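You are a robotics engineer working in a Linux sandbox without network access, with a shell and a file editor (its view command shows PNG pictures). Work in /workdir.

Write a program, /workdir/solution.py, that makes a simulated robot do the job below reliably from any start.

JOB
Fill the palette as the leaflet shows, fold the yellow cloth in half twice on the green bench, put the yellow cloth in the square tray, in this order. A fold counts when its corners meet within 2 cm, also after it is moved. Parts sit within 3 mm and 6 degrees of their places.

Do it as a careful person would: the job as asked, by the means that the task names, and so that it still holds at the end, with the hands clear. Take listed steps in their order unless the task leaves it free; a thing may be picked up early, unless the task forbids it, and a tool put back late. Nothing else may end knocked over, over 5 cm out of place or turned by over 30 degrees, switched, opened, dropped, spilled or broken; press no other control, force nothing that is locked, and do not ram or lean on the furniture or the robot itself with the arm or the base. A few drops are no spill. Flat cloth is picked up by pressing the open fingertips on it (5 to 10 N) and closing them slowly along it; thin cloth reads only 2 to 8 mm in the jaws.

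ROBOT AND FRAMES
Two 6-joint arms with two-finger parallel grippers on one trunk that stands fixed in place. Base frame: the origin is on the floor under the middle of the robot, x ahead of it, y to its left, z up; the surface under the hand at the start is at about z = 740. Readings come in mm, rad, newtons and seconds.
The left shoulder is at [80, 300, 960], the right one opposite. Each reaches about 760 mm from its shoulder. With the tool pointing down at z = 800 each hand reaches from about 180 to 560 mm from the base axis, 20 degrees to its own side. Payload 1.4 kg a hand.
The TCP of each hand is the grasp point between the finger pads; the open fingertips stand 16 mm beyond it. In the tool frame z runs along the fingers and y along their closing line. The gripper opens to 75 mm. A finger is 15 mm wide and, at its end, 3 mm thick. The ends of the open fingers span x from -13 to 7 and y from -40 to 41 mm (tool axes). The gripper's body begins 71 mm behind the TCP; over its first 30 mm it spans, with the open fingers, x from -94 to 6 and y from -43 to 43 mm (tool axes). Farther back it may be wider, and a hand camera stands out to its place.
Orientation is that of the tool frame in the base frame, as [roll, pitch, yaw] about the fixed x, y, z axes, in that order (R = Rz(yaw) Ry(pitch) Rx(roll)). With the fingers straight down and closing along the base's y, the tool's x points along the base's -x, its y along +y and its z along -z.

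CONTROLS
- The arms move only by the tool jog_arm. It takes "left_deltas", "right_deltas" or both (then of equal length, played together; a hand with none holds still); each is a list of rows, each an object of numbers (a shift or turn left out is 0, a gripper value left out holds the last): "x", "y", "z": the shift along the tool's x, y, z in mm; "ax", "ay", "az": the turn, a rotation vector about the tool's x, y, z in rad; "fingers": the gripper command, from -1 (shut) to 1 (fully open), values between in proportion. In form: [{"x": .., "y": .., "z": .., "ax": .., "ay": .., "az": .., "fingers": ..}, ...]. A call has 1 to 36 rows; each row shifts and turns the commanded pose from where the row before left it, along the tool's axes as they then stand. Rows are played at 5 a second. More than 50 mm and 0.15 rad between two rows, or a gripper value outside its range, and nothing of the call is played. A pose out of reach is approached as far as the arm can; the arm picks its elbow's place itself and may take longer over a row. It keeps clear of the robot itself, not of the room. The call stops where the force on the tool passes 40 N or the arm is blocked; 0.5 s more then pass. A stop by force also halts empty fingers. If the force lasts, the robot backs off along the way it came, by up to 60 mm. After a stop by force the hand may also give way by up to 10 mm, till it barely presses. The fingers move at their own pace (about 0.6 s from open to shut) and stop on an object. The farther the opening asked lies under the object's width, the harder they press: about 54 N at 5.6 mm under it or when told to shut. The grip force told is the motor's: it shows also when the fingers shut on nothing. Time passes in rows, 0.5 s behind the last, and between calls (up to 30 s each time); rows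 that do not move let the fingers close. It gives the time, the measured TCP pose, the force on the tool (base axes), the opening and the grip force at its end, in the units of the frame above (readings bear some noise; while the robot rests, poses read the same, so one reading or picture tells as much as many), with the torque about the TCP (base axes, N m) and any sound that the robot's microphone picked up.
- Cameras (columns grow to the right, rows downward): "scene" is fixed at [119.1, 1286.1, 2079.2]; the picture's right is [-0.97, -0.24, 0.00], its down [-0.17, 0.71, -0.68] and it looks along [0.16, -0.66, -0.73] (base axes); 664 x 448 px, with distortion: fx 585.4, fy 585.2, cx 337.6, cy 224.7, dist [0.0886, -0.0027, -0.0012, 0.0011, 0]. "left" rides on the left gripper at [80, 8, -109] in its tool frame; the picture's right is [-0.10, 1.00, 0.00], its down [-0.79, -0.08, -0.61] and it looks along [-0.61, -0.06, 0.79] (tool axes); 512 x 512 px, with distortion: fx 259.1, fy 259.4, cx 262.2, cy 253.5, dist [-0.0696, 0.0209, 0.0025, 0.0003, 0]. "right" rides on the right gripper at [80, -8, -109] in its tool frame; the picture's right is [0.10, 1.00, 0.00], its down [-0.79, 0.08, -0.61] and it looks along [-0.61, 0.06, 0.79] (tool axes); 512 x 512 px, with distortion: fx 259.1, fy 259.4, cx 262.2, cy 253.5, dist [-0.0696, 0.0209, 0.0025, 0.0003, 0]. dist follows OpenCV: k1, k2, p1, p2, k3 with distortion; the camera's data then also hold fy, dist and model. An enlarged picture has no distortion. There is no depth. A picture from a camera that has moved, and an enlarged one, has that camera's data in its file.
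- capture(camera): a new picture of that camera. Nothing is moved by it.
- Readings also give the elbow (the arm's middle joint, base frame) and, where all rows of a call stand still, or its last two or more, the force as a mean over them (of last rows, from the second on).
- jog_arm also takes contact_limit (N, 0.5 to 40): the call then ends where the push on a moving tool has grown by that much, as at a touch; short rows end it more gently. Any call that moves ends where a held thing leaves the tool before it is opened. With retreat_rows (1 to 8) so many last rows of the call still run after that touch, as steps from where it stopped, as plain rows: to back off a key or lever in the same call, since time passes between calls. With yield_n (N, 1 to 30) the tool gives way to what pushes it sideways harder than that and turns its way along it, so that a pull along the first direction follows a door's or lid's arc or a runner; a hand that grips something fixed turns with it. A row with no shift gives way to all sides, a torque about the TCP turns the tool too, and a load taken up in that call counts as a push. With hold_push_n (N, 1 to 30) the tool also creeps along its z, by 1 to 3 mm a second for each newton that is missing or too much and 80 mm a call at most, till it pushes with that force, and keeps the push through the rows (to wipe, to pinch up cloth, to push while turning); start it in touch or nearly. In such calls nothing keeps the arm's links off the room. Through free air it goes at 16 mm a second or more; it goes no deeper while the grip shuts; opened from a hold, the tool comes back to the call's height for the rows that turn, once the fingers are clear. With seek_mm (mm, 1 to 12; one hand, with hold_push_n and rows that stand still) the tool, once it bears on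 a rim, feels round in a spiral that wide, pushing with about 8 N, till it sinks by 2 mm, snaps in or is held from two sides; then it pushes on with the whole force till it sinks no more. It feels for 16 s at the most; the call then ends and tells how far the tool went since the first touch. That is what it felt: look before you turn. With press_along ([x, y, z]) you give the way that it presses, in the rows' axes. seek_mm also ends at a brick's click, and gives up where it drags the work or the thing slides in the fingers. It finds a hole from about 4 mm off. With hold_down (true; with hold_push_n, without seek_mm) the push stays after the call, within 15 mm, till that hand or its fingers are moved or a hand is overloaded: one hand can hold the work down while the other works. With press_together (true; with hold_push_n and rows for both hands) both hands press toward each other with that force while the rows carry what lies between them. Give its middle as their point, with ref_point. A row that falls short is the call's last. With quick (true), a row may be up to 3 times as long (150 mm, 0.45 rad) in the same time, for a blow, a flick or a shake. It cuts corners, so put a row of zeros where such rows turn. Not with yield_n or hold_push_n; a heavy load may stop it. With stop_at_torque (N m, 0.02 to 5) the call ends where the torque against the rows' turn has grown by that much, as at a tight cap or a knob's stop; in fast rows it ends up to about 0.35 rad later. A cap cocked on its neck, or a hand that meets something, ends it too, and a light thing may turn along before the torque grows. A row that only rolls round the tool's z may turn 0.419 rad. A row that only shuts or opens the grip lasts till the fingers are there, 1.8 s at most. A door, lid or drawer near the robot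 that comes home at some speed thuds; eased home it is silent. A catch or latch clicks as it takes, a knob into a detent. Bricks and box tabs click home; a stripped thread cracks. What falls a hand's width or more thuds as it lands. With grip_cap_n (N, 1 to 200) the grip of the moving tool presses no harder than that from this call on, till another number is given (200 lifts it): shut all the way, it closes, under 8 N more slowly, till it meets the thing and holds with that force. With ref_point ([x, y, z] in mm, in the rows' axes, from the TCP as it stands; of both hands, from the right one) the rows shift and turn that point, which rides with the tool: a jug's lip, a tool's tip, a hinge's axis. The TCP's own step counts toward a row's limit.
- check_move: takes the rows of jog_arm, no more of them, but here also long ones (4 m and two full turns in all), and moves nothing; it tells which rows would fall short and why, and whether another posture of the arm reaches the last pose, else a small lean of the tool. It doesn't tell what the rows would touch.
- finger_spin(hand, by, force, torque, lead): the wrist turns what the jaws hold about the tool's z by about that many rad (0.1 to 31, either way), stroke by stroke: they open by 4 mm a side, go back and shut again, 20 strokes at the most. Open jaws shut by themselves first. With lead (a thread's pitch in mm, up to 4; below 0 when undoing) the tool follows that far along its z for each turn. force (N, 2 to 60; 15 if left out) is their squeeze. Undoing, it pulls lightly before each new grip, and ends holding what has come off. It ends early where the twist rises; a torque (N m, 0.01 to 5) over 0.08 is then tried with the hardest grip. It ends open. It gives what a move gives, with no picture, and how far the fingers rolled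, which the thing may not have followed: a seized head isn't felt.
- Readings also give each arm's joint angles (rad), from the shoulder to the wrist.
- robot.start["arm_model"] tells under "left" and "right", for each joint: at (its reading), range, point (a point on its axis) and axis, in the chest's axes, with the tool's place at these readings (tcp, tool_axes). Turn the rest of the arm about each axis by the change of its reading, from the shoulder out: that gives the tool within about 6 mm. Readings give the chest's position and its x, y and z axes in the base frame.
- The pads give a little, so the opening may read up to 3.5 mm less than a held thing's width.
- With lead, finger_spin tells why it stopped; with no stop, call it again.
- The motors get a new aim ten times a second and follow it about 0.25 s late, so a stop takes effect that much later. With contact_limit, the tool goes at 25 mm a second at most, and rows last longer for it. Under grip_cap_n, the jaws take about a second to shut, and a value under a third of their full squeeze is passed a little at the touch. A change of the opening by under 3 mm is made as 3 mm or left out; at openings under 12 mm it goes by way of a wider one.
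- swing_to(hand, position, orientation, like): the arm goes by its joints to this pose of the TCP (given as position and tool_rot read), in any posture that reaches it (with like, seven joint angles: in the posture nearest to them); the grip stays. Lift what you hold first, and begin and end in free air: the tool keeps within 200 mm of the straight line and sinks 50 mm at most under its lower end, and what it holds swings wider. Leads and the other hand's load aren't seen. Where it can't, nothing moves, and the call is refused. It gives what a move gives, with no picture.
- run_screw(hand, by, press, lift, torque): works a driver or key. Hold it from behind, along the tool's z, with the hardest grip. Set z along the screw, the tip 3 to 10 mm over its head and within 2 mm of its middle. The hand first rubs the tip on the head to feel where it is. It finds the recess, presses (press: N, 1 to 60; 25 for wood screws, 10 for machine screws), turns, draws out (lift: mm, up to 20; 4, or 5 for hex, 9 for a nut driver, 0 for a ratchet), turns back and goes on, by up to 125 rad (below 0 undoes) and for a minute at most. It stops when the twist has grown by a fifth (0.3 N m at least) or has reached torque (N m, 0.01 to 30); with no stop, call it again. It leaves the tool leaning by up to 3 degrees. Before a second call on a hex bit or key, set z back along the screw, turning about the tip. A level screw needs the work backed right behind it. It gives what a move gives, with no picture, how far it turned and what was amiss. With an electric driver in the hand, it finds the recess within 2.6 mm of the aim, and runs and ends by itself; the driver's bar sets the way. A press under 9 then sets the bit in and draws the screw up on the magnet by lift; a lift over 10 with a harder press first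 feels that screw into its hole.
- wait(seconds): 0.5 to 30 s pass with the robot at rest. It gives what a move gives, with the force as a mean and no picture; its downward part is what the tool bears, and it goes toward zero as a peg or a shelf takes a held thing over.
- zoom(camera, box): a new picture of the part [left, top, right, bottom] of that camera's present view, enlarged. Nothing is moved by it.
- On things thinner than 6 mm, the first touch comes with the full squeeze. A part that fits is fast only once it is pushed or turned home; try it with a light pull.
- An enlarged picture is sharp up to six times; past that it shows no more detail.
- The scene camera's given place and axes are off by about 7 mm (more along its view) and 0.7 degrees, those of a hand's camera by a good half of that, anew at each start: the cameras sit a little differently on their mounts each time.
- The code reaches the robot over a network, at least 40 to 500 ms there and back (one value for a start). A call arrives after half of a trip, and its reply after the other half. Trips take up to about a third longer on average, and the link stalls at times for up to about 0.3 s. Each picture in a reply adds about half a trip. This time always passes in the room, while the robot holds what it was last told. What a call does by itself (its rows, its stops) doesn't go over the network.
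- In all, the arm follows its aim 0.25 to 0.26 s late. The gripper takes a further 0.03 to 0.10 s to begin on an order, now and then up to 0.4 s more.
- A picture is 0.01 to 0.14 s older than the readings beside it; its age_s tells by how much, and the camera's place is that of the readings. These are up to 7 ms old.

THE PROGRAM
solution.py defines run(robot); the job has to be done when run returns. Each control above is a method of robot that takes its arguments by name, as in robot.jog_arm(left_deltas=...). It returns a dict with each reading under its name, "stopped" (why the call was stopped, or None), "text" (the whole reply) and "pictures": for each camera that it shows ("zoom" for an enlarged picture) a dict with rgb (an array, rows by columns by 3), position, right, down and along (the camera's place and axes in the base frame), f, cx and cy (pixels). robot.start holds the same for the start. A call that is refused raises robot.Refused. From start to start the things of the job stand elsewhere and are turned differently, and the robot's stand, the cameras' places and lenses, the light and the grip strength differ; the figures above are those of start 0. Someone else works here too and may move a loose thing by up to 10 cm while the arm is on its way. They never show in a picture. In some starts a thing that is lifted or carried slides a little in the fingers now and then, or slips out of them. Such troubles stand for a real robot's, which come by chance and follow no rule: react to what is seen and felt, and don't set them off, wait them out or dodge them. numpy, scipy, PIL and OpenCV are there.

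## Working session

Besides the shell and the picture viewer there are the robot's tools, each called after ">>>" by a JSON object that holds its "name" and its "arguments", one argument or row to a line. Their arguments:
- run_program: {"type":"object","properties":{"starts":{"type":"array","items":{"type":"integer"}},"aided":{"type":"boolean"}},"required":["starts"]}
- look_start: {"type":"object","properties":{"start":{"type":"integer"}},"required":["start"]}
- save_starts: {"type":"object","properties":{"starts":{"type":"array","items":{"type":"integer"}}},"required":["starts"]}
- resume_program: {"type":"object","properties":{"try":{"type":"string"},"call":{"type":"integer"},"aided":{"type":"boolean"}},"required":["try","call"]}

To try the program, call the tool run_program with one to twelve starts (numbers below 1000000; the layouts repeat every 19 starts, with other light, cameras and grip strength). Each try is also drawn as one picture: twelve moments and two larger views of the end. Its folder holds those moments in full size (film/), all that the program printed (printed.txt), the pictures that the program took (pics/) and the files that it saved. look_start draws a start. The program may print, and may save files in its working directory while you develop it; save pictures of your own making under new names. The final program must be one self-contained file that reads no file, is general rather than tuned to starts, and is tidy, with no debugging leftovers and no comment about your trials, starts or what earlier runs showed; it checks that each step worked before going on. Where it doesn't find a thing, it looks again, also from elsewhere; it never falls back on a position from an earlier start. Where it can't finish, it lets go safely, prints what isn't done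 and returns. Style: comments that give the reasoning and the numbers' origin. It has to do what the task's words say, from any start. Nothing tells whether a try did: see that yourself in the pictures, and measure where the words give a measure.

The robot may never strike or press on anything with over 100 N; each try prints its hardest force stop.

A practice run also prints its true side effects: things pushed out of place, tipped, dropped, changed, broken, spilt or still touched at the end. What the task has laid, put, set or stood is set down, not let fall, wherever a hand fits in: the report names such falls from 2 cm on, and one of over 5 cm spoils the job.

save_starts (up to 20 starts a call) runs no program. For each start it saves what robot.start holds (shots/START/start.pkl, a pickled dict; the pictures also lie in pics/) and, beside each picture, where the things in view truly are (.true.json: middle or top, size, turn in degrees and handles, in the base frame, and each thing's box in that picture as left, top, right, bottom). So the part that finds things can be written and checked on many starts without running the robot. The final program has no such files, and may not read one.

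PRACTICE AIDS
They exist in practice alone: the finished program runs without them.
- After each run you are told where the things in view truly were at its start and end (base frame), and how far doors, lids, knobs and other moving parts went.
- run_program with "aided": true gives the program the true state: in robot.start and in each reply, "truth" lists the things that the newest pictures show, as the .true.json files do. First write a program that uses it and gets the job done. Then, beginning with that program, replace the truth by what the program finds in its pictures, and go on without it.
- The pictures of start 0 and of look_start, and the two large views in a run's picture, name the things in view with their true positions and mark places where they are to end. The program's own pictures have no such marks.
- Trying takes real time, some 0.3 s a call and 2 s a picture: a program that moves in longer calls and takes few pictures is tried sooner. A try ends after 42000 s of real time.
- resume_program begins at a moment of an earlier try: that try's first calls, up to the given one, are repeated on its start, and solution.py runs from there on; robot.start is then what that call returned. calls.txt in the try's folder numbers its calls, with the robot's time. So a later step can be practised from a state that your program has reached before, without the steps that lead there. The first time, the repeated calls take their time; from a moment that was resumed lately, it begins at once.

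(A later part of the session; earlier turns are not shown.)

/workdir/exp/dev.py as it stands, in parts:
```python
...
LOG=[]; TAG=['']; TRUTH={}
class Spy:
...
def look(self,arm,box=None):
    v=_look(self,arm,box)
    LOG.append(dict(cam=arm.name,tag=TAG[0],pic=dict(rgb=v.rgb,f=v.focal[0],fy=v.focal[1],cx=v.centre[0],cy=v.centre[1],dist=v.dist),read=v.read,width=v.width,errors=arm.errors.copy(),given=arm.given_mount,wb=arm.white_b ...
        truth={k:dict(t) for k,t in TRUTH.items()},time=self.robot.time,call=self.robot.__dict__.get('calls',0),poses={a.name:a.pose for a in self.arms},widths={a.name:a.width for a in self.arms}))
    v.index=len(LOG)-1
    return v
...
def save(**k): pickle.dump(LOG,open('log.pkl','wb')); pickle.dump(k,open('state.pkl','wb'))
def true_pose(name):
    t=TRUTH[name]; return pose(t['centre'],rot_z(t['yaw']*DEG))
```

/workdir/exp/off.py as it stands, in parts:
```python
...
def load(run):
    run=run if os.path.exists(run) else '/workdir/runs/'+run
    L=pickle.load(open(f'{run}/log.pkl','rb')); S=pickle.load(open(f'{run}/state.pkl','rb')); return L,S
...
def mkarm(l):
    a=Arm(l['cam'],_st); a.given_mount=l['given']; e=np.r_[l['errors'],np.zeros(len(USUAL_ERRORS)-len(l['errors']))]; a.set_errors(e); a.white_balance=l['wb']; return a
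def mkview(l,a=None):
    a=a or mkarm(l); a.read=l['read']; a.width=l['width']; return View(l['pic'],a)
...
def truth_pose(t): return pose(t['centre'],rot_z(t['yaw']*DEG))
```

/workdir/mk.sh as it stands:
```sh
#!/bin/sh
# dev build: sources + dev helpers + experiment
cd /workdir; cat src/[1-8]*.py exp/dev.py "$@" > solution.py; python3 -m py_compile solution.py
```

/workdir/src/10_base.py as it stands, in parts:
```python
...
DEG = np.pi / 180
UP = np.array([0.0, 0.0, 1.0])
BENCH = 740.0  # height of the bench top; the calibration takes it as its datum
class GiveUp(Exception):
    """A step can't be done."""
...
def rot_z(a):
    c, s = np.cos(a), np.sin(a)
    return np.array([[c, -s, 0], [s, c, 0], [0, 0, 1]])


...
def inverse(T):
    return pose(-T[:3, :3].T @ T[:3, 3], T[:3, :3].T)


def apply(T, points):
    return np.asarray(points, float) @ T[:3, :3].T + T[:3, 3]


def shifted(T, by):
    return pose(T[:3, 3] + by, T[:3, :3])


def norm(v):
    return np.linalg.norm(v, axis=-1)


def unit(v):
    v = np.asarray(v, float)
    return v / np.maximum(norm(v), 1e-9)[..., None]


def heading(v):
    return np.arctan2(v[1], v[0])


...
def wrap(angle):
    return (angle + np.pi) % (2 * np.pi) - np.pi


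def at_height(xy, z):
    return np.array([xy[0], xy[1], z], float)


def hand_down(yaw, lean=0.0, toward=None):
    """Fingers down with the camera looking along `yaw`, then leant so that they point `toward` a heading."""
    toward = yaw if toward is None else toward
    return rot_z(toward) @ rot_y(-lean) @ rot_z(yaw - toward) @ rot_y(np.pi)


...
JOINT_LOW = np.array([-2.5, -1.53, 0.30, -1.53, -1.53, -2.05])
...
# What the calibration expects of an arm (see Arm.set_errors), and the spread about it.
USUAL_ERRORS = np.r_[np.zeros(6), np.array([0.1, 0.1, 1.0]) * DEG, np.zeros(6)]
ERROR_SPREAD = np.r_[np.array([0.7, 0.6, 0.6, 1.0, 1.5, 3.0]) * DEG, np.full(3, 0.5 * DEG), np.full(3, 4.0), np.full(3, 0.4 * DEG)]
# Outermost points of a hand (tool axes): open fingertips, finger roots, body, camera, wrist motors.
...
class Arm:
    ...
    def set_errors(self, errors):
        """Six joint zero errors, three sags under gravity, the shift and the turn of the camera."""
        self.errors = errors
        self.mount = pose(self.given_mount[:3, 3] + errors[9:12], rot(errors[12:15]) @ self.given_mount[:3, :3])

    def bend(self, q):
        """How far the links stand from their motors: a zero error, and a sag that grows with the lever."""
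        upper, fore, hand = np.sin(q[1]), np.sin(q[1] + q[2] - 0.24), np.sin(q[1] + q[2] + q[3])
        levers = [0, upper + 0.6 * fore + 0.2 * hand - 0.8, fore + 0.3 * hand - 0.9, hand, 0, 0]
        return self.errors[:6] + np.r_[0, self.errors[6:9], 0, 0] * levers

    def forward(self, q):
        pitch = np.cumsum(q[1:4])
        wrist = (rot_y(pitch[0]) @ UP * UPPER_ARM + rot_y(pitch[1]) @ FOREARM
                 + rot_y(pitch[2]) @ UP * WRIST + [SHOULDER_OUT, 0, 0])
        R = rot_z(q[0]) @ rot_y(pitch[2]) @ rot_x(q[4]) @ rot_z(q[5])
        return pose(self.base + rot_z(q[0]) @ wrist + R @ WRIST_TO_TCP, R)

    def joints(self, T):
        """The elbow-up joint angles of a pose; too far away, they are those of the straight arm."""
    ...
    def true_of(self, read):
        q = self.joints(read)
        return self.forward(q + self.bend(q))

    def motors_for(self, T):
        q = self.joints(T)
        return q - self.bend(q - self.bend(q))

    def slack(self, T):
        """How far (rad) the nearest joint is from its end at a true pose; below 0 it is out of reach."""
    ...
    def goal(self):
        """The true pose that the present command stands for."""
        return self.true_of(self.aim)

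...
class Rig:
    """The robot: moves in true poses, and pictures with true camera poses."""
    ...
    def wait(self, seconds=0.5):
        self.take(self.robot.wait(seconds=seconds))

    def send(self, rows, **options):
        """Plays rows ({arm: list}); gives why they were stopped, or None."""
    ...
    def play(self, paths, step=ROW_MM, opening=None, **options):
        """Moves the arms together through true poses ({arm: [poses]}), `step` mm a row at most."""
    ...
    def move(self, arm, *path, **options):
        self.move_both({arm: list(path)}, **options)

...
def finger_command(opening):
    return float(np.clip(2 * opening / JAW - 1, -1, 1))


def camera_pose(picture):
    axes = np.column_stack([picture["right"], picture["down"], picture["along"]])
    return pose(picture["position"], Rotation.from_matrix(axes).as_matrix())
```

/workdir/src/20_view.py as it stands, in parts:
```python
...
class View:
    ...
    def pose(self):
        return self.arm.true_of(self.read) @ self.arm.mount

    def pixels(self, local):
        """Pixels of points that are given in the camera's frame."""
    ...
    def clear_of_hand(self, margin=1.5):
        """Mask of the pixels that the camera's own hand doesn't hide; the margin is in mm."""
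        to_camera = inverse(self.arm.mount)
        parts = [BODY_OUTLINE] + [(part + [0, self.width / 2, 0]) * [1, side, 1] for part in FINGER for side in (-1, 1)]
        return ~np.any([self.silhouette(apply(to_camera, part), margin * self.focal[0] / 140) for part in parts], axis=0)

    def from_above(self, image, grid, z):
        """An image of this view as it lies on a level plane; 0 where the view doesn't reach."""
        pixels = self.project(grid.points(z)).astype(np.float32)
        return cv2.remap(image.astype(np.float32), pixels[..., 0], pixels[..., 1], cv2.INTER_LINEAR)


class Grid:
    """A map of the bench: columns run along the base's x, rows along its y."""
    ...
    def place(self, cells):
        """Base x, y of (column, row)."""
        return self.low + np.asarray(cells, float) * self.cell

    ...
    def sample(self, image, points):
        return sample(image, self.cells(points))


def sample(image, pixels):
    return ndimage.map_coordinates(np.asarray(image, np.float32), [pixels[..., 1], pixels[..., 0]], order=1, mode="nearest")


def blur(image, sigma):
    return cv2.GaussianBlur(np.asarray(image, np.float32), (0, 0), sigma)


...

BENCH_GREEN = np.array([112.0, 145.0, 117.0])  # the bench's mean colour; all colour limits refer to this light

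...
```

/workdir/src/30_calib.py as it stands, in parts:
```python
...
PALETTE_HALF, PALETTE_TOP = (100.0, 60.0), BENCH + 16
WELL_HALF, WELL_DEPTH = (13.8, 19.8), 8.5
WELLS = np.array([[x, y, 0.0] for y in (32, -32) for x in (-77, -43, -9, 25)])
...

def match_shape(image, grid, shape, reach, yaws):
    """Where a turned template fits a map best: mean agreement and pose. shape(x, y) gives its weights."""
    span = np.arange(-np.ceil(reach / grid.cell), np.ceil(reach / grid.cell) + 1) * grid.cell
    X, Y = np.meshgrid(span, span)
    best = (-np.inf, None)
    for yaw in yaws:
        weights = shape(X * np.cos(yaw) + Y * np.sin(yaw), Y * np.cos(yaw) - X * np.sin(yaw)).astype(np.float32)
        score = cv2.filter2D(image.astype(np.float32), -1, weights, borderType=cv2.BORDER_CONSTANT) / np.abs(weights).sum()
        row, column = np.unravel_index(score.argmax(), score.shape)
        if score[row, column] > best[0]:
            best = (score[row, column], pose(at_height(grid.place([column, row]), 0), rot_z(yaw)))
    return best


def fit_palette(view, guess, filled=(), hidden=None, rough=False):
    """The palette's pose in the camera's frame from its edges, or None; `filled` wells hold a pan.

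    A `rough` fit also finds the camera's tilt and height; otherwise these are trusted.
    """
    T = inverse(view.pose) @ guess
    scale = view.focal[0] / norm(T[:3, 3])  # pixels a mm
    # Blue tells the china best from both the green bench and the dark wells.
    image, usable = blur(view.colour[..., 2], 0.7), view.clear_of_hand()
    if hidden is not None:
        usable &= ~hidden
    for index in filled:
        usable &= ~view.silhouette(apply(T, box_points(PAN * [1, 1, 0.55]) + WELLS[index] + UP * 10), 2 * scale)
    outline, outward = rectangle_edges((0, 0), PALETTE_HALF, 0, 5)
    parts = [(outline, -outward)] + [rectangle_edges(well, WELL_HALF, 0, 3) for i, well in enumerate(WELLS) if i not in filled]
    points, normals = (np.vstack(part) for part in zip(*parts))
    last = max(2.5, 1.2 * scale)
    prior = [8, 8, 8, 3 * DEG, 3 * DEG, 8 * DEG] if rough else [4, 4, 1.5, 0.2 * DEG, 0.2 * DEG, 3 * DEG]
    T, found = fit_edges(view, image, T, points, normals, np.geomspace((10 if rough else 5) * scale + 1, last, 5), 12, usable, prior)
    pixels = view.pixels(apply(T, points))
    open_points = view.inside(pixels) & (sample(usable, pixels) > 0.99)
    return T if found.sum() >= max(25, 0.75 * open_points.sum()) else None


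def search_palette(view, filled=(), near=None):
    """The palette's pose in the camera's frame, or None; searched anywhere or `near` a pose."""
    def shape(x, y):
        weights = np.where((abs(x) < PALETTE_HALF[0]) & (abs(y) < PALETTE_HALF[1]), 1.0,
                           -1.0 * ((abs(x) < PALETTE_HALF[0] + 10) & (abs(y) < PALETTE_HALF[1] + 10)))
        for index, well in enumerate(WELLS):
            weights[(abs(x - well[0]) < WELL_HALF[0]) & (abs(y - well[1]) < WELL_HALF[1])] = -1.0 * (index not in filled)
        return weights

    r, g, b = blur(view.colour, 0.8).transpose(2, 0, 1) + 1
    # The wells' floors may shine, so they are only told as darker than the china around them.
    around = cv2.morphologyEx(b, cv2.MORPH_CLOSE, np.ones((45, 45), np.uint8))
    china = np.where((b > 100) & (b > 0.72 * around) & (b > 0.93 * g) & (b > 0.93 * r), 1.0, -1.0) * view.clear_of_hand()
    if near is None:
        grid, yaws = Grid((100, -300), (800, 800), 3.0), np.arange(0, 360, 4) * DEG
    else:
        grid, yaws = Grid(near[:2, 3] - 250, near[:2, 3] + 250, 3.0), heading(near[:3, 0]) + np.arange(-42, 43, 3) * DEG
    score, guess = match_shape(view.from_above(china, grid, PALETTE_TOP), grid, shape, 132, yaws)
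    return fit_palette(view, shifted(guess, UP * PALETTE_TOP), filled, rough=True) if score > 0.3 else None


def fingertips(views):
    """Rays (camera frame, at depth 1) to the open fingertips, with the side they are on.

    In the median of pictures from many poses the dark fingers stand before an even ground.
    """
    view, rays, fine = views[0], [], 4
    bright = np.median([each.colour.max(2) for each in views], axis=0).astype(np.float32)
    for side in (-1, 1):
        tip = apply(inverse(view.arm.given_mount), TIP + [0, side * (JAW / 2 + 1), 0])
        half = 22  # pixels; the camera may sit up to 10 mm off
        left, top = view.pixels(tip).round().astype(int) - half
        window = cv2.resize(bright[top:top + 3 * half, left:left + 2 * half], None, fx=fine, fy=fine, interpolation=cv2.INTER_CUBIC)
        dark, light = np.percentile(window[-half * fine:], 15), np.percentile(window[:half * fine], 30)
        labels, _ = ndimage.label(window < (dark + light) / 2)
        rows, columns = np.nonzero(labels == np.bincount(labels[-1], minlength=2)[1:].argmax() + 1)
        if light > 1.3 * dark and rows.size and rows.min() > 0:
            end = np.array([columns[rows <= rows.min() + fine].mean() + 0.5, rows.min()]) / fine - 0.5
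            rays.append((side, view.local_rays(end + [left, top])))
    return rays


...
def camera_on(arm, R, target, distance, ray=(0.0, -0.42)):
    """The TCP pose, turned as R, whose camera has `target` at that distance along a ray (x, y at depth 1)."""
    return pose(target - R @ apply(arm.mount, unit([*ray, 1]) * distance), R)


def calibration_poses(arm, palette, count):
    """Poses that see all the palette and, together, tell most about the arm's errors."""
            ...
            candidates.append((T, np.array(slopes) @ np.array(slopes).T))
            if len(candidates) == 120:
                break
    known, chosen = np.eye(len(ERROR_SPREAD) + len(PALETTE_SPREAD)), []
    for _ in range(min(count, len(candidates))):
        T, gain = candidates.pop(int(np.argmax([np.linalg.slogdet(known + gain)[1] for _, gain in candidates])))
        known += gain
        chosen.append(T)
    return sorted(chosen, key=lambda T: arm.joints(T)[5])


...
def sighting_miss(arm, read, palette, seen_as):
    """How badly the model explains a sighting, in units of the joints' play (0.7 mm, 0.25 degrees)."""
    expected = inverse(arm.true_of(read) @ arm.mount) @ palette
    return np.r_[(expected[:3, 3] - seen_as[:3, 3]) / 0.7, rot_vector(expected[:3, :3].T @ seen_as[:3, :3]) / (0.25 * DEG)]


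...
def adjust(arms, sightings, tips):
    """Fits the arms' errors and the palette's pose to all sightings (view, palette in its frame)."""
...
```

```bash
cd /workdir; cat exp/dev.py exp/e4.py exp/off.py exp/sheet.py; cat exp/an4.py
```

```text
# ---- dev helpers
import pickle,time,os,traceback
np.set_printoptions(precision=1,suppress=True,linewidth=200)
LOG=[]; TAG=['']; TRUTH={}
class Spy:
    def __init__(s,robot): s.r=robot; s.start=robot.start; s.Refused=robot.Refused; s.time=robot.start.get('time',0); s.note(robot.start); s.last=robot.start
    def note(s,r):
        for t in r.get('truth') or []:
            if 'centre' in t: TRUTH[t['name']]=t
        s.time=r.get('time',s.time); s.last=r
        if 'time' in r: s.reading=r
    def __getattr__(s,n):
        f=getattr(s.r,n)
        def g(**k):
            s.calls=s.__dict__.get('calls',0)+1
            r=f(**k); s.note(r); return r
        return g
_look=Rig.look
def look(self,arm,box=None):
    v=_look(self,arm,box)
    LOG.append(dict(cam=arm.name,tag=TAG[0],pic=dict(rgb=v.rgb,f=v.focal[0],fy=v.focal[1],cx=v.centre[0],cy=v.centre[1],dist=v.dist),read=v.read,width=v.width,errors=arm.errors.copy(),given=arm.given_mount,wb=arm.white_balance,
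        truth={k:dict(t) for k,t in TRUTH.items()},time=self.robot.time,call=self.robot.__dict__.get('calls',0),poses={a.name:a.pose for a in self.arms},widths={a.name:a.width for a in self.arms}))
    v.index=len(LOG)-1
    return v
Rig.look=look
def save(**k): pickle.dump(LOG,open('log.pkl','wb')); pickle.dump(k,open('state.pkl','wb'))
def true_pose(name):
    t=TRUTH[name]; return pose(t['centre'],rot_z(t['yaw']*DEG))
def run(robot):
    t0=time.time(); robot=Spy(robot); rig=Rig(robot); L,R=rig.left,rig.right
    park={a:pose([230,a.side*520,1000],hand_down(a.side*0.6)) for a in rig.arms}
    sightings=[];tips={}
    try:
        rig.move_both({R:[park[R]],L:[pose([310,330,1000],hand_down(0))]})
        TAG[0]='first'; v=rig.look(L); balance_white(v); s=search_palette(v); sightings.append((v,s)); pal=lying_flat(v.pose@s,PALETTE_TOP)
        for arm in (L,R):
            if arm is R: rig.move(L,park[L])
            rig.move(arm,pose([330,arm.side*60,940],hand_down(-arm.side*0.5)) if arm is R else pose([330,560,940],hand_down(0.5))); 
            TAG[0]='tips'; tips[arm]=list(fingertips(rig,arm).items())
            TAG[0]='cal'
            for T in calibration_poses(arm,pal,8):
                try: rig.move(arm,T)
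                except Disturbed as e: print('disturbed',e,T[:3,3],robot.last['text'][:0],[ (k,v) for k,v in robot.last.items() if 'hand' in k])
                v=rig.look(arm); balance_white(v); s=search_palette(v)
                if s is None: print('none',v.index)
                else: sightings.append((v,s))
        pal=adjust(rig.arms,sightings,tips)
        for a in rig.arms: print(a.name,len(tips[a]),np.round(a.errors/np.r_[[DEG]*9,1,1,1,[DEG]*3],2).tolist())
        print('pal',pal[:3,3],heading(pal[:3,0])/DEG,'rms',np.std([sighting_miss(v.arm,v.read,pal,s) for v,s in sightings],0),time.time()-t0)
        TAG[0]='tray'; rig.move(R,pose([330,-100,1000],hand_down(0))); rig.look(R)
        rig.move(R,pose([400,-100,1020],hand_down(0.3,0.35))); rig.look(R)
        rig.move(R,park[R])
        TAG[0]='survey'
        for p,yaw,lean in (([330,230,1000],0,0),([430,230,1000],0,.3),([430,420,1000],0,.3)):
            rig.move(L,pose(p,hand_down(yaw,lean))); rig.look(L)
        for n in sorted([n for n in TRUTH if 'paint' in n and 'pan' in n],key=lambda n:TRUTH[n]['centre'][1]):
            c=np.array(TRUTH[n]['centre']); TAG[0]=n[:-10]
            for lean in np.arange(0,.8,.1):
                h=heading(c-L.base); T=camera_on(L,hand_down(h,lean),c,215,(0.02,-0.3))
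                if hand_is_clear(L,T,BENCH+45): break
            rig.move(L,T); rig.look(L,[267-80,176-80,267+80,176+80])
    finally:
        save(errors={a.name:a.errors for a in rig.arms},sight=[(v.index,s) for v,s in sightings],tips={a.name:t for a,t in tips.items()})
        print('real',time.time()-t0,t0)
"offline helpers"
import sys,glob,os
sys.path.insert(0,'/workdir/exp'); from sheet import sheet
for f in sorted(glob.glob('/workdir/src/[1-8]*.py')): exec(compile(open(f).read(),f,'exec'))
import pickle,time
np.set_printoptions(precision=1,suppress=True,linewidth=200)
def load(run):
    run=run if os.path.exists(run) else '/workdir/runs/'+run
    L=pickle.load(open(f'{run}/log.pkl','rb')); S=pickle.load(open(f'{run}/state.pkl','rb')); return L,S
_st=pickle.load(open('/workdir/shots/0/start.pkl','rb'))
def mkarm(l):
    a=Arm(l['cam'],_st); a.given_mount=l['given']; e=np.r_[l['errors'],np.zeros(len(USUAL_ERRORS)-len(l['errors']))]; a.set_errors(e); a.white_balance=l['wb']; return a
def mkview(l,a=None):
    a=a or mkarm(l); a.read=l['read']; a.width=l['width']; return View(l['pic'],a)
def bgr(v): return np.ascontiguousarray(v.colour.clip(0,255).astype('u1')[:,:,::-1])
def truth_pose(t): return pose(t['centre'],rot_z(t['yaw']*DEG))
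import sys,pickle,cv2,numpy as np
def sheet(ims,cols=4,size=384,out='/workdir/v/a.png',tags=None):
    o=[]
    for k,i in enumerate(ims):
        s=size/max(i.shape[:2]); r=cv2.resize(i,None,fx=s,fy=s,interpolation=cv2.INTER_AREA if s<1 else cv2.INTER_CUBIC)
        c=np.zeros((size,size,3),np.uint8); c[:min(size,r.shape[0]),:min(size,r.shape[1])]=r[:size,:size]
        if tags: cv2.putText(c,str(tags[k]),(3,14),0,.45,(0,0,0),3); cv2.putText(c,str(tags[k]),(3,14),0,.45,(255,255,255),1)
        o.append(c)
    while len(o)%cols: o.append(np.zeros_like(o[0]))
    cv2.imwrite(out,np.vstack([np.hstack(o[i:i+cols]) for i in range(0,len(o),cols)]))
if __name__=='__main__':
    L=pickle.load(open(f'/workdir/runs/{sys.argv[1]}/log.pkl','rb'))
    ids=eval(sys.argv[2]) if len(sys.argv)>2 else range(len(L))
    sheet([L[i]['pic']['rgb'][:,:,::-1] for i in ids],int(sys.argv[3]) if len(sys.argv)>3 else 4,int(sys.argv[4]) if len(sys.argv)>4 else 384,tags=[f"{i} {L[i]['cam']} {L[i]['tag']}" for i in ids])
from off import *
np.set_printoptions(precision=2)
D=pickle.load(open('sight.pkl','rb'))
for name,sb,st in (('plain',1e-3,1e-3),('base',15,1e-3),('tool',1e-3,15)):
  print(name)
  for run,d in D.items():
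    for n in ('left','right'):
        a=Arm(n,_st) if 0 else mkarm(dict(cam=n,given=d['given'][n],errors=USUAL_ERRORS,wb=1))
        def res(x):
            a.set_errors(USUAL_ERRORS+x[:15]*ERROR_SPREAD*np.r_[[2]*6,[1]*9]); r=[]
            for m,read,s in d['sight']:
                if m!=n: continue
                e=inverse(shifted(a.true_of(read),x[15:18]*sb)@pose(x[18:21]*st)@a.mount)@d['pal']
                r.append(np.r_[(e[:3,3]-s[:3,3])/.7,rot_vector(e[:3,:3].T@s[:3,:3])/(.25*DEG)])
            for side,ray in d['tips'][n]:
                tip=apply(inverse(a.mount),TIP+[0,side*38.5,0]); r.append((tip-ray*tip[2])[:2]/.25)
            return np.r_[np.concatenate(r),x]
        s=least_squares(res,np.zeros(21),method='lm'); res(s.x)
        if name!='plain' : print(run[-3:],n[0],round(2*s.cost),(a.errors/np.r_[[DEG]*9,1,1,1,[DEG]*3])[:12],s.x[15:18]*sb+s.x[18:]*st)
        else: print(round(2*s.cost),end=' ')
```

View /workdir/start0/pics/000_scene.png

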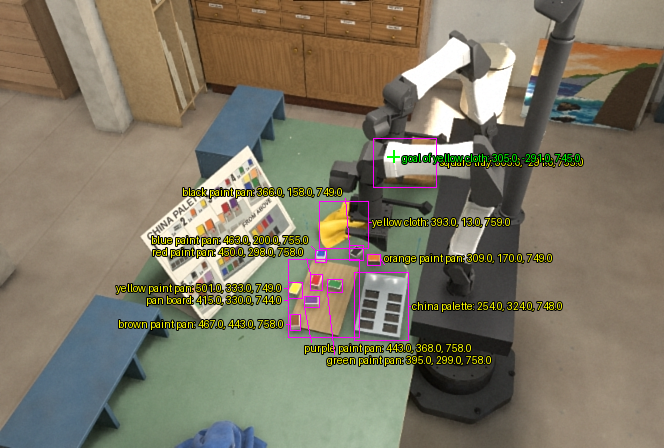

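```bash
cd /workdir/exp; cat an3.py an5.py an6.py; python3 - <<'E'
from off import *
L,S=load('009_start1'); print([(i,l['cam'][0],l['tag']) for i,l in enumerate(L)])
print(L[-1]['truth']['yellow cloth'] if 'yellow cloth' in L[-1]['truth'] else list(L[-1]['truth']))
E
python3 sheet.py 009_start1 "[0,21,22,23,24,25]" 3 512
```

```text
from off import *
out={}
for run in sorted(glob.glob('/workdir/runs/009_*')):
    L,S=load(run); arms={}; sight=[]; near=None; views={'left':[],'right':[]}
    for i,l in enumerate(L):
        if l['tag'] not in('first','cal'): continue
        a=arms.setdefault(l['cam'],mkarm(l)); v=mkview(l,a); balance_white(v); views[a.name].append(v)
        s=search_palette(v,near=near)
        if s is None: print(run[-8:],'none',i); continue
        if near is None: near=lying_flat(v.pose@s,PALETTE_TOP)
        sight.append((a.name,l['read'],s))
    tips={n:fingertips(v) for n,v in views.items()}
    zt={n:dict(t) for n,t in S['tips'].items()}
    print(run[-8:],[((r-zt[n][sd])[:2]*259).round(2).tolist() for n in tips for sd,r in tips[n] if sd in zt[n]],[len(t) for t in tips.values()])
    out[run]=dict(sight=sight,tips=tips,given={n:a.given_mount for n,a in arms.items()},pal=shifted(truth_pose(L[-1]['truth']['china palette']),UP*8))
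pickle.dump(out,open('/workdir/exp/sight.pkl','wb'))
from off import *
import off
ims=[];tags=[]
_fe=fit_edges
def fe(view,image,T,points,normals,*a):
    T1,f=_fe(view,image,T,points,normals,*a)
    im=cv2.resize(bgr(view),None,fx=2,fy=2,interpolation=cv2.INTER_CUBIC)
    u0=view.pixels(apply(T,points))*2+.5; u=view.pixels(apply(T1,points))*2+.5
    for p,q,k in zip(u0,u,f):
        cv2.circle(im,tuple(p.round().astype(int)),1,(255,0,0),-1); cv2.circle(im,tuple(q.round().astype(int)),1,(0,255,0) if k else (0,0,255),-1)
    c=u.mean(0).astype(int).clip(190,830); ims.append(im[c[1]-190:c[1]+190,c[0]-190:c[0]+190]); tags.append(round(f.mean(),2)); return T1,f
off.fit_edges=fe
for run,ids in (('009_start9',(5,7,8,12)),('009_start4',(13,14,15)),('009_start1',(17,))):
    L,S=load(run)
    for i in ids:
        v=mkview(L[i]); balance_white(v); n=len(ims); search_palette(v,near=truth_pose(L[i]['truth']['china palette']))
        if len(ims)==n: print('score low',run,i)
sheet(ims,tags=tags)
from off import *
np.set_printoptions(precision=2)
D=pickle.load(open('sight.pkl','rb'))
for run,d in D.items():
    L,S=load(run); out={'left':[],'right':[]}
    for n,read,s in d['sight']:
        l=[l for l in L if np.allclose(l['read'],read)][0]; v=mkview(l); im=l['pic']['rgb'].astype('f4')
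        def col(P):
            u=v.pixels(apply(s,P)); u=u[v.inside(u)]; return np.median([sample(im[...,c],u) for c in range(3)],1)
        p=col([[x,0,0] for x in range(-90,90,10)]); b=col([[x,y,-16] for x in (-135,135) for y in range(-90,30,10)]); w=col(WELLS-UP*8)
        out[n].append([p[1],p[0]/p[1],p[2]/p[1],b[1],b[0]/b[1],b[2]/b[1],w[1]/p[1]])
    for n,o in out.items(): print(run[-3:],n[0],np.min(o,0),np.max(o,0))
[(0, 'l', 'first'), (1, 'l', 'tips'), (2, 'l', 'cal'), (3, 'l', 'cal'), (4, 'l', 'cal'), (5, 'l', 'cal'), (6, 'l', 'cal'), (7, 'l', 'cal'), (8, 'l', 'cal'), (9, 'l', 'cal'), (10, 'r', 'tips'), (11, 'r', 'cal'), (12, 'r', 'cal'), (13, 'r', 'cal'), (14, 'r', 'cal'), (15, 'r', 'cal'), (16, 'r', 'cal'), (17, 'r', 'cal'), (18, 'r', 'cal'), (19, 'r', 'tray'), (20, 'r', 'tray'), (21, 'l', 'survey'), (22, 'l', 'survey'), (23, 'l', 'survey'), (24, 'l', 'blue'), (25, 'l', 'black'), (26, 'l', 'orange'), (27, 'l', 'yellow'), (28, 'l', 'red'), (29, 'l', 'green'), (30, 'l', 'purple'), (31, 'l', 'brown')]
{'name': 'yellow cloth', 'centre': [409.0, 96.0, 759.0], 'corners': [[518.0, 108.0, 742.0], [495.0, 208.0, 769.0], [336.0, 128.0, 752.0], [355.0, -13.0, 746.0]], 'top_z': 796.0, 'own_corners': [[344.0, 115.0, 741.0], [392.0, 9.0, 741.0], [441.0, 2.0, 741.0], [482.0, 211.0, 775.0]], 'lies_open': 0.27}
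```

View /workdir/v/a.png

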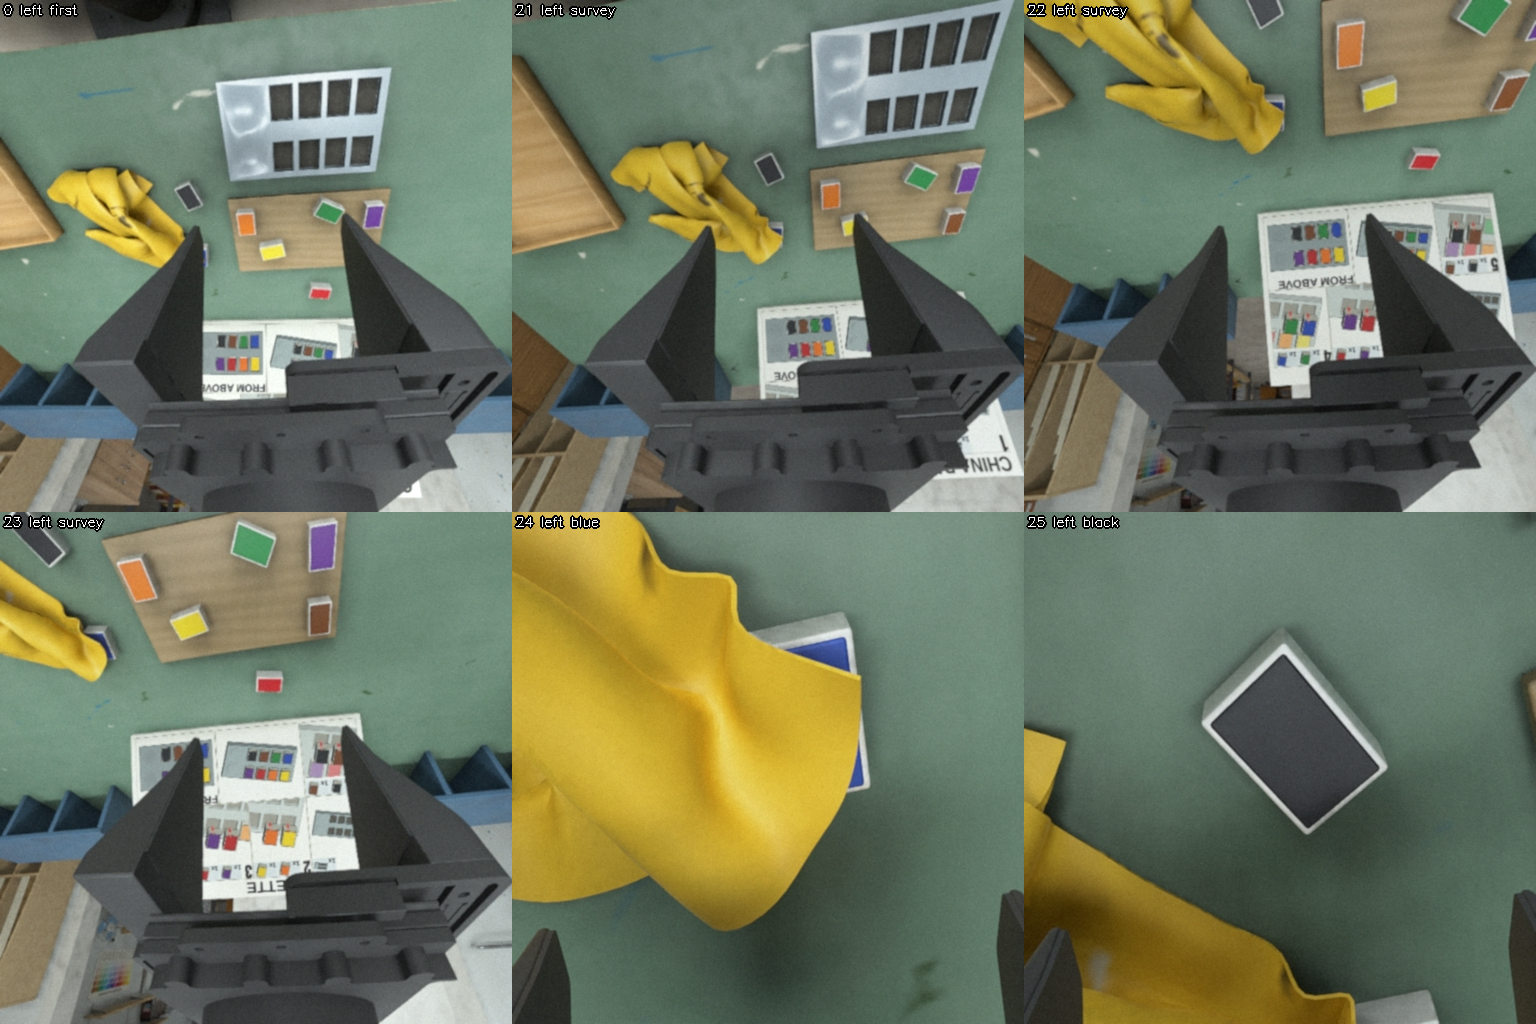

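```bash
cd /workdir; python3 - <<'E'
import re
s=open('src/10_base.py').read()
s=s.replace('''USUAL_ERRORS = np.r_[np.zeros(6), np.array([0.1, 0.1, 1.0]) * DEG, np.zeros(6)]
ERROR_SPREAD = np.r_[np.array([0.7, 0.6, 0.6, 1.0, 1.5, 3.0]) * DEG, np.full(3, 0.5 * DEG), np.full(3, 4.0), np.full(3, 0.4 * DEG)]''',
'''USUAL_ERRORS = np.r_[np.zeros(6), np.array([0.3, 0.1, 0.9]) * DEG, np.zeros(9)]
ERROR_SPREAD = np.r_[np.array([0.7, 0.6, 0.6, 2.0, 2.0, 3.0, 0.3, 0.3, 0.3]) * DEG,
                     np.full(3, 4.0), np.full(3, 0.4 * DEG), np.full(3, 4.0)]''')
s=s.replace('''        """Six joint zero errors, three sags under gravity, the shift and the turn of the camera."""
        self.errors = errors
''','''        """Six joint zero errors, three sags, the camera's shift and turn, and the TCP's error amid its work space."""
        self.errors = errors
        middle = self.joints(pose(self.base + [330, 0, -160], hand_down(0)))
        self.offset = errors[15:18] + (self.forward(middle) - self.forward(middle + self.bend(middle)))[:3, 3]
''')
s=s.replace('''        return self.forward(q + self.bend(q))

    def motors_for(self, T):
        q = self.joints(T)
''','''        return shifted(self.forward(q + self.bend(q)), self.offset)

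    def motors_for(self, T):
        q = self.joints(shifted(T, -self.offset))
''')
s=s.replace('''        q = self.joints(T)
        if q[2] < JOINT_LOW[2]:
            return -1.0
''','''        q = self.joints(shifted(T, -self.offset))
        if q[2] < JOINT_LOW[2]:
            return -1.0
''')
open('src/10_base.py','w').write(s)

s=open('src/20_view.py').read()
i=s.index('BENCH_GREEN =')
s=s[:i].rstrip()+'\n'
open('src/20_view.py','w').write(s)

s=open('src/30_calib.py').read()
i=s.index('def match_shape'); j=s.index('def fit_palette')
s=s[:i]+'''def match_shape(image, grid, shape, reach, yaws):
    """Where a turned template fits a map best: its score and pose. shape(x, y) gives its weights."""
    span = np.arange(-np.ceil(reach / grid.cell), np.ceil(reach / grid.cell) + 1) * grid.cell
    X, Y = np.meshgrid(span, span)
    best = (-np.inf, None)
    for yaw in yaws:
        weights = shape(X * np.cos(yaw) + Y * np.sin(yaw), Y * np.cos(yaw) - X * np.sin(yaw)).astype(np.float32)
        score = cv2.filter2D(image.astype(np.float32), -1, weights, borderType=cv2.BORDER_CONSTANT)
        row, column = np.unravel_index(score.argmax(), score.shape)
        if score[row, column] > best[0]:
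            best = (score[row, column], pose(at_height(grid.place([column, row]), 0), rot_z(yaw)))
    return best


def within(x, y, half, middle=(0, 0)):
    return (abs(x - middle[0]) < half[0]) & (abs(y - middle[1]) < half[1])


'''+s[j:]
i=s.index('def search_palette'); j=s.index('def fingertips')
s=s[:i]+'''def search_palette(view, filled=(), near=None):
    """The palette's pose in the camera's frame, or None; searched anywhere or `near` a pose."""
    def shape(x, y):
        body = within(x, y, PALETTE_HALF)
        wells = [within(x, y, WELL_HALF, well) for well in WELLS]
        china = body & ~np.any(wells, axis=0)
        dark = np.any([within(x, y, np.add(PALETTE_HALF, 10)) & ~body] + [w for i, w in enumerate(wells) if i not in filled], axis=0)
        return china / china.sum() - dark / dark.sum()

    if near is None:
        grid, yaws = Grid((100, -300), (800, 800), 3.0), np.arange(0, 360, 4) * DEG
    else:
        grid, yaws = Grid(near[:2, 3] - 250, near[:2, 3] + 250, 3.0), heading(near[:3, 0]) + np.arange(-42, 43, 3) * DEG
    # In blue the china is about twice as bright as the bench and the wells, whatever the light.
    blue, clear = blur(view.colour[..., 2], 0.8), view.clear_of_hand()
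    contrast = np.log(np.clip(blue / np.median(blue[clear]), 0.7, 2.5)) * clear
    score, guess = match_shape(view.from_above(contrast, grid, PALETTE_TOP), grid, shape, 132, yaws)
    return fit_palette(view, shifted(guess, UP * PALETTE_TOP), filled, rough=True) if score > 0.15 else None


'''+s[j:]
s=s.replace("    return sorted(chosen, key=lambda T: arm.joints(T)[5])\n","""    # Steep views come first: they are the ones that can be read while the camera's tilt is still unknown.
    return sorted(chosen, key=lambda T: unit(palette[:3, 3] - apply(T, arm.mount[:3, 3]))[2])
""")
open('src/30_calib.py','w').write(s)
E
cat > exp/an7.py <<'E'
from off import *
np.set_printoptions(precision=2)
for run in sorted(glob.glob('/workdir/runs/009_*')):
    L,S=load(run); arms={}; sight=[]; pal=None; tips={}; t0=time.time(); none=[]
    tp=shifted(truth_pose(L[-1]['truth']['china palette']),UP*8)
    for n in ('left','right'):
        ids=[i for i,l in enumerate(L) if l['tag'] in('first','cal') and l['cam']==n]
        a=arms[n]=mkarm(L[ids[0]]); a.set_errors(USUAL_ERRORS); a.white_balance=np.ones(3,'f4')
        vs=[mkview(L[i],a) for i in ids]
        for v,i in zip(vs,ids): v.index=i
        vs.sort(key=lambda v:(L[v.index]['tag']!='first',unit(tp[:3,3]-v.pose[:3,3])[2]))
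        for v in vs:
            s=search_palette(v,near=pal)
            if s is None: none.append(v.index); continue
            sight.append((v,s)); pal=adjust(list(arms.values()),sight,tips)
        tips[a]=fingertips(vs); pal=adjust(list(arms.values()),sight,tips)
    m=np.array([sighting_miss(v.arm,v.read,pal,s) for v,s in sight])
    print(run[-3:],'none',none,'rms',m.std(0),'max',abs(m).max().round(1),'pal err',pal[:3,3]-tp[:3,3],round((heading(pal[:3,0])-heading(tp[:3,0]))/DEG,2),round(time.time()-t0))
    for n,a in arms.items(): print('   ',n[0],(a.errors/np.r_[[DEG]*9,1,1,1,[DEG]*3,1,1,1]).round(1).tolist())
    moved={k:np.round(norm(np.array(L[-1]['truth'][k]['centre'])-t['centre'])) for k,t in L[0]['truth'].items()}; print('   moved',{k:v for k,v in moved.items() if v>1})
    pickle.dump({n:a.errors for n,a in arms.items()}|dict(pal=pal),open(run+'/cal.pkl','wb'))
E
cd exp; python3 an7.py
```

```text
rt1 none [] rms [1.05 1.17 1.07 0.99 1.38 0.6 ] max 3.2 pal err [-0.13  0.74 -0.09] 0.3 25
    l [0.1, -0.5, 0.6, 2.4, 0.3, -1.0, 0.6, -0.0, 0.9, -6.1, -5.0, 7.0, -0.3, -0.1, -0.2, 0.9, 1.5, 1.9]
    r [0.2, 0.2, 0.3, -2.6, 2.0, 0.5, 0.3, 0.2, 0.8, -4.1, 1.0, -1.8, -0.3, 0.2, -0.1, -0.9, -1.5, -0.4]
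   moved {}
t10 none [] rms [1.35 1.78 0.71 0.77 0.55 0.66] max 5.4 pal err [1.94 0.27 0.11] -0.3 25
    l [0.2, 0.0, -0.5, -3.4, 0.7, 5.9, 0.2, 0.1, 0.8, -2.9, 2.2, -6.4, 0.0, 0.4, -0.2, 0.8, 0.8, 2.1]
    r [0.0, 0.2, 0.4, -1.4, 0.6, -2.6, 0.1, 0.1, 0.8, -5.5, -0.7, 8.6, 0.1, -0.2, -0.1, -0.8, -0.9, -3.9]
   moved {}
t13 none [] rms [0.93 0.85 0.88 0.81 0.99 0.65] max 2.9 pal err [-0.78  2.97  0.04] 0.1 18
    l [-0.0, -0.5, 0.2, 2.5, -0.1, 1.5, 0.6, -0.0, 0.7, -4.0, 1.6, 3.5, -0.0, 0.2, 0.1, 0.2, 1.9, 1.4]
    r [0.1, 0.2, 0.2, 0.0, 0.4, -0.1, 0.4, 0.2, 0.9, -2.5, 0.5, -4.2, 0.2, -0.0, -0.2, -0.2, -1.9, -2.1]
   moved {}
t15 none [] rms [0.92 0.66 0.76 0.68 0.98 0.46] max 2.4 pal err [-0.96  2.68 -0.05] -0.07 22
    l [-0.2, -0.7, 0.2, 3.7, -1.1, -1.8, 0.4, 0.0, 0.9, -0.1, -2.3, 1.3, -0.3, 0.0, -0.3, 0.4, 1.5, 1.7]
    r [0.3, 0.1, 0.0, -1.6, 1.5, -1.9, 0.3, 0.1, 0.8, 2.2, 3.9, -1.2, 0.3, 0.0, 0.1, -0.4, -1.5, -0.9]
   moved {}
rt3 none [] rms [0.92 0.81 0.58 0.83 0.93 0.44] max 3.1 pal err [ 1.42  2.36 -0.08] 0.23 23
    l [0.2, -0.3, 0.9, 2.6, 1.0, -1.7, 0.5, 0.1, 0.9, -2.0, 0.9, 2.9, 0.5, 0.1, -0.1, 0.1, 1.4, 2.4]
    r [-0.2, -0.1, 0.3, -1.3, 0.2, -0.2, 0.2, 0.1, 0.8, -8.9, 1.7, 4.9, -0.2, 0.0, -0.2, -0.1, -1.4, -1.2]
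   moved {}
t30 none [] rms [0.72 0.95 1.04 0.86 1.06 0.68] max 2.4 pal err [ 1.94  2.06 -0.12] -0.03 14
    l [0.5, -0.2, 0.1, 0.9, 3.1, -0.2, 0.4, 0.1, 1.0, 3.1, 0.5, -7.5, 0.1, -0.3, 0.2, 1.3, 0.8, 3.0]
    r [-0.1, 0.2, 0.0, 0.1, 0.6, -2.9, 0.3, 0.2, 0.9, 5.7, -1.4, 0.9, -0.1, 0.2, -0.6, -1.3, -0.8, -1.1]
   moved {}
rt4 none [] rms [2.15 6.76 1.1  1.4  2.25 0.39] max 28.5 pal err [ 1.04  2.42 -0.21] -0.22 17
    l [0.6, 0.1, -0.1, 2.2, 3.0, -0.4, 0.1, 0.1, 1.1, -2.2, -0.4, -0.4, -0.2, -0.2, -0.2, 0.6, 1.4, 2.8]
    r [-0.4, 0.2, -0.8, 4.4, -0.3, 0.7, 0.4, -0.1, 0.9, -2.2, -1.2, 5.6, -0.3, 0.2, -0.5, -0.6, -1.4, 0.6]
   moved {}
rt9 none [] rms [0.71 0.87 0.85 0.64 0.91 0.44] max 2.5 pal err [ 2.14  2.4  -0.2 ] -0.3 21
    l [0.3, -0.1, -0.1, -0.3, 1.1, -0.0, 0.1, -0.0, 1.0, -8.1, 2.2, 6.4, -0.2, -0.2, 0.1, 2.0, 1.6, 1.8]
    r [0.3, -0.5, 0.1, -0.2, 3.5, -1.1, 0.3, 0.1, 0.8, -2.1, 0.7, 0.1, -0.7, -0.1, -0.1, -2.0, -1.6, 1.4]
   moved {}
```

```bash
cd /workdir; cat >> src/30_calib.py <<'E'


def parked(arm):
    """A pose out to the arm's own side, where it is in no picture's and no move's way."""
    return pose([230, arm.side * 520, 1000], hand_down(arm.side * 0.6))


def first_sighting(rig):
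    """Looks down on the bench from one place after another, till the palette shows."""
    for place in ([310, 330, 1000], [380, 200, 990], [380, 460, 990], [240, 330, 1020], [330, 60, 960]):
        rig.move(rig.left, pose(place, hand_down(0)))
        view = rig.look(rig.left)
        seen_as = search_palette(view)
        if seen_as is not None:
            return view, seen_as
    raise GiveUp("the palette is nowhere to be seen")


def balance_white(arm, sightings):
    """Takes a camera's colour cast out, with the china between the rows of wells as the known white."""
    spine = np.array([[x, 0, 0] for x in range(-90, 40, 5)], float)
    colours = np.vstack([np.column_stack([sample(view.rgb[..., c], view.pixels(apply(seen_as, spine))) for c in range(3)])
                         for view, seen_as in sightings if view.arm is arm])
    colours = colours[colours.max(1) <= max(245, np.percentile(colours.max(1), 20))]
    arm.white_balance = np.median(colours[:, 1:2] / colours, axis=0).astype(np.float32)


def calibrate(rig):
    """Learns the true poses of both hands and their cameras from pictures of the palette; gives its pose."""
    for _ in range(3):
        rig.move(rig.right, parked(rig.right))
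        sightings, views, tips = [first_sighting(rig)], [], {}
        palette = adjust(rig.arms, sightings, tips)
        for arm in rig.arms:
            for T in calibration_poses(arm, palette, 7):
                rig.play({arm: [T]})
                views.append(rig.look(arm))
                seen_as = search_palette(views[-1], near=palette)
                if seen_as is not None:
                    sightings.append((views[-1], seen_as))
                    palette = adjust(rig.arms, sightings, tips)
            tips[arm] = fingertips([view for view in views if view.arm is arm])
            rig.move(arm, parked(arm))
        # The early pictures were read with the errors unknown; now they are read again.
        sightings = [(view, fit_palette(view, palette, rough=True)) for view in views]
        sightings = [(view, seen_as) for view, seen_as in sightings if seen_as is not None]
        if min(sum(view.arm is arm for view, _ in sightings) for arm in rig.arms) >= 5:
            palette = adjust(rig.arms, sightings, tips)
            # Misses of twice the joints' play mean that the palette was moved meanwhile.
            if np.std([sighting_miss(view.arm, view.read, palette, seen_as) for view, seen_as in sightings]) < 2:
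                for arm in rig.arms:
                    balance_white(arm, sightings)
                return palette
    raise GiveUp("the pictures of the palette don't agree")
E
cat >> exp/dev.py <<'E'
START=int(os.path.basename(os.getcwd()).split('start')[-1].split('_')[0]) if 'start' in os.path.basename(os.getcwd()) else -1
def setup(robot,fresh=False):
    "rig with the calibration cached for this start"
    robot=Spy(robot); f=f'/workdir/cal/{START}.pkl'
    if os.path.exists(f) and not fresh:
        c=pickle.load(open(f,'rb'))
        if 'left' not in robot.start.get('pictures',{}) or 'right' not in robot.start['pictures']:
            robot.start=dict(robot.wait(seconds=.5)); robot.start['pictures']=c['pics']
        rig=Rig(robot)
        for a in rig.arms: a.given_mount=c[a.name]['given']; a.set_errors(c[a.name]['errors']); a.white_balance=c[a.name]['wb']
        return rig,c['pal']
    rig=Rig(robot); TAG[0]='cal'; pal=calibrate(rig)
    pics={n:{k:v for k,v in robot.start['pictures'][n].items() if k!='rgb'} for n in ('left','right')}
    c={a.name:dict(given=a.given_mount,errors=a.errors,wb=a.white_balance) for a in rig.arms}|dict(pal=pal,pics=pics)
    pickle.dump(c,open('cal.pkl','wb'))
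    try: pickle.dump(c,open(f,'wb'))
    except Exception as e: print('cannot cache',e)
    return rig,pal
def scene(rig,box=None,tag=None):
    p=(rig.robot.capture(camera='scene')['pictures']['scene'] if box is None else rig.robot.zoom(camera='scene',box=box)['pictures']['zoom'])
    LOG.append(dict(cam='scene',tag=tag or TAG[0],pic=p,truth={k:dict(t) for k,t in TRUTH.items()},time=rig.robot.time,call=rig.robot.calls))
def scene_at(rig,p,size=500,tag=None):
    c=rig.robot.start['pictures'].get('scene') or pickle.load(open(f'/workdir/shots/{START}/start.pkl','rb'))['pictures']['scene']
    q=apply(inverse(camera_pose(c)),p); u=q[:2]/q[2]*c['f']+[c['cx'],c['cy']]; h=size/2/q[2]*c['f']
    u=np.clip(u,h,[664-h,448-h]); scene(rig,[int(u[0]-h),int(u[1]-h),int(u[0]+h),int(u[1]+h)],tag)
def own(): return np.array(TRUTH['yellow cloth']['own_corners'])
E
mkdir -p cal; cat > exp/e5.py <<'E'
def fingers(rig,arm,opening,rows=3,**o):
    a=arm.opening; arm.opening=opening
    return rig.send({arm:[{'fingers':finger_command(w)} for w in np.linspace(a,opening,rows+1)[1:]]},**o)
def run(robot):
    t0=time.time(); rig,pal=setup(robot); L,R=rig.arms; robot=rig.robot
    try:
        print('cal',round(time.time()-t0),robot.time,robot.calls,pal[:3,3]-true_pose('china palette')[:3,3],L.white_balance.round(2).tolist())
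        TAG[0]='cloth'; rig.move(R,pose([380,-20,1000],hand_down(0.6,0.15))); rig.look(R)
        C=own(); mid=np.array(TRUTH['yellow cloth']['centre']); print(C.tolist())
        flat=[c for c in C if c[2]<745]; c=min(flat,key=lambda c:c[1])
        d=unit(at_height(mid-c,0)); yaw=wrap(heading(d)-np.pi/2); h=heading(c-R.base)
        if abs(wrap(yaw-h))>np.pi/2: yaw=wrap(yaw+np.pi)
        p=at_height(c+d*20,BENCH+16)
        rig.move(R,pose(p+UP*90,hand_down(yaw)),opening=45); rig.look(R,[160,130,360,330])
        rig.move(R,pose(p+UP*8,hand_down(yaw)),step=20); print('pre',R.pose[:3,3]-p,R.force); rig.look(R,[160,130,360,330])
        t1=time.time()
        s=rig.send({R:[{'fingers':finger_command(45)}]*8+[{'fingers':finger_command(w)} for w in np.linspace(45,0,12)]+[{'fingers':-1}]*2},hold_push_n=7); R.opening=0
        print('pinch',s,R.pose[:3,3]-p,R.force,R.width,round(time.time()-t1)); R.aim=R.read; rig.look(R,[160,130,360,330])
        rig.move(R,shifted(R.goal,UP*60),step=15); print('lift',R.pose[:3,3]-R.goal[:3,3],R.force,R.width); rig.look(R,[160,130,360,330]); print((own()-R.pose[:3,3]).round().tolist())
        t1=time.time(); s1=robot.time
        top=pose([420,-20,1130],hand_down(0.7,1.2))
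        rig.move(R,shifted(R.goal,UP*100),top,step=25); rig.wait(2); print('top',R.width,round(time.time()-t1),robot.time-s1)
        rig.move(L,camera_on(L,hand_down(-1.3,1.0),np.array([430,-10,950]),380)); rig.look(L); scene_at(rig,np.array([430,-10,950]),600)
        C=own(); print((C-R.pose[:3,3]).round().tolist(),norm(C-np.roll(C,1,0)))
    finally:
        save(); print('real',round(time.time()-t0),robot.time)
E
./mk.sh exp/e5.py
```

```text
(no output)
```

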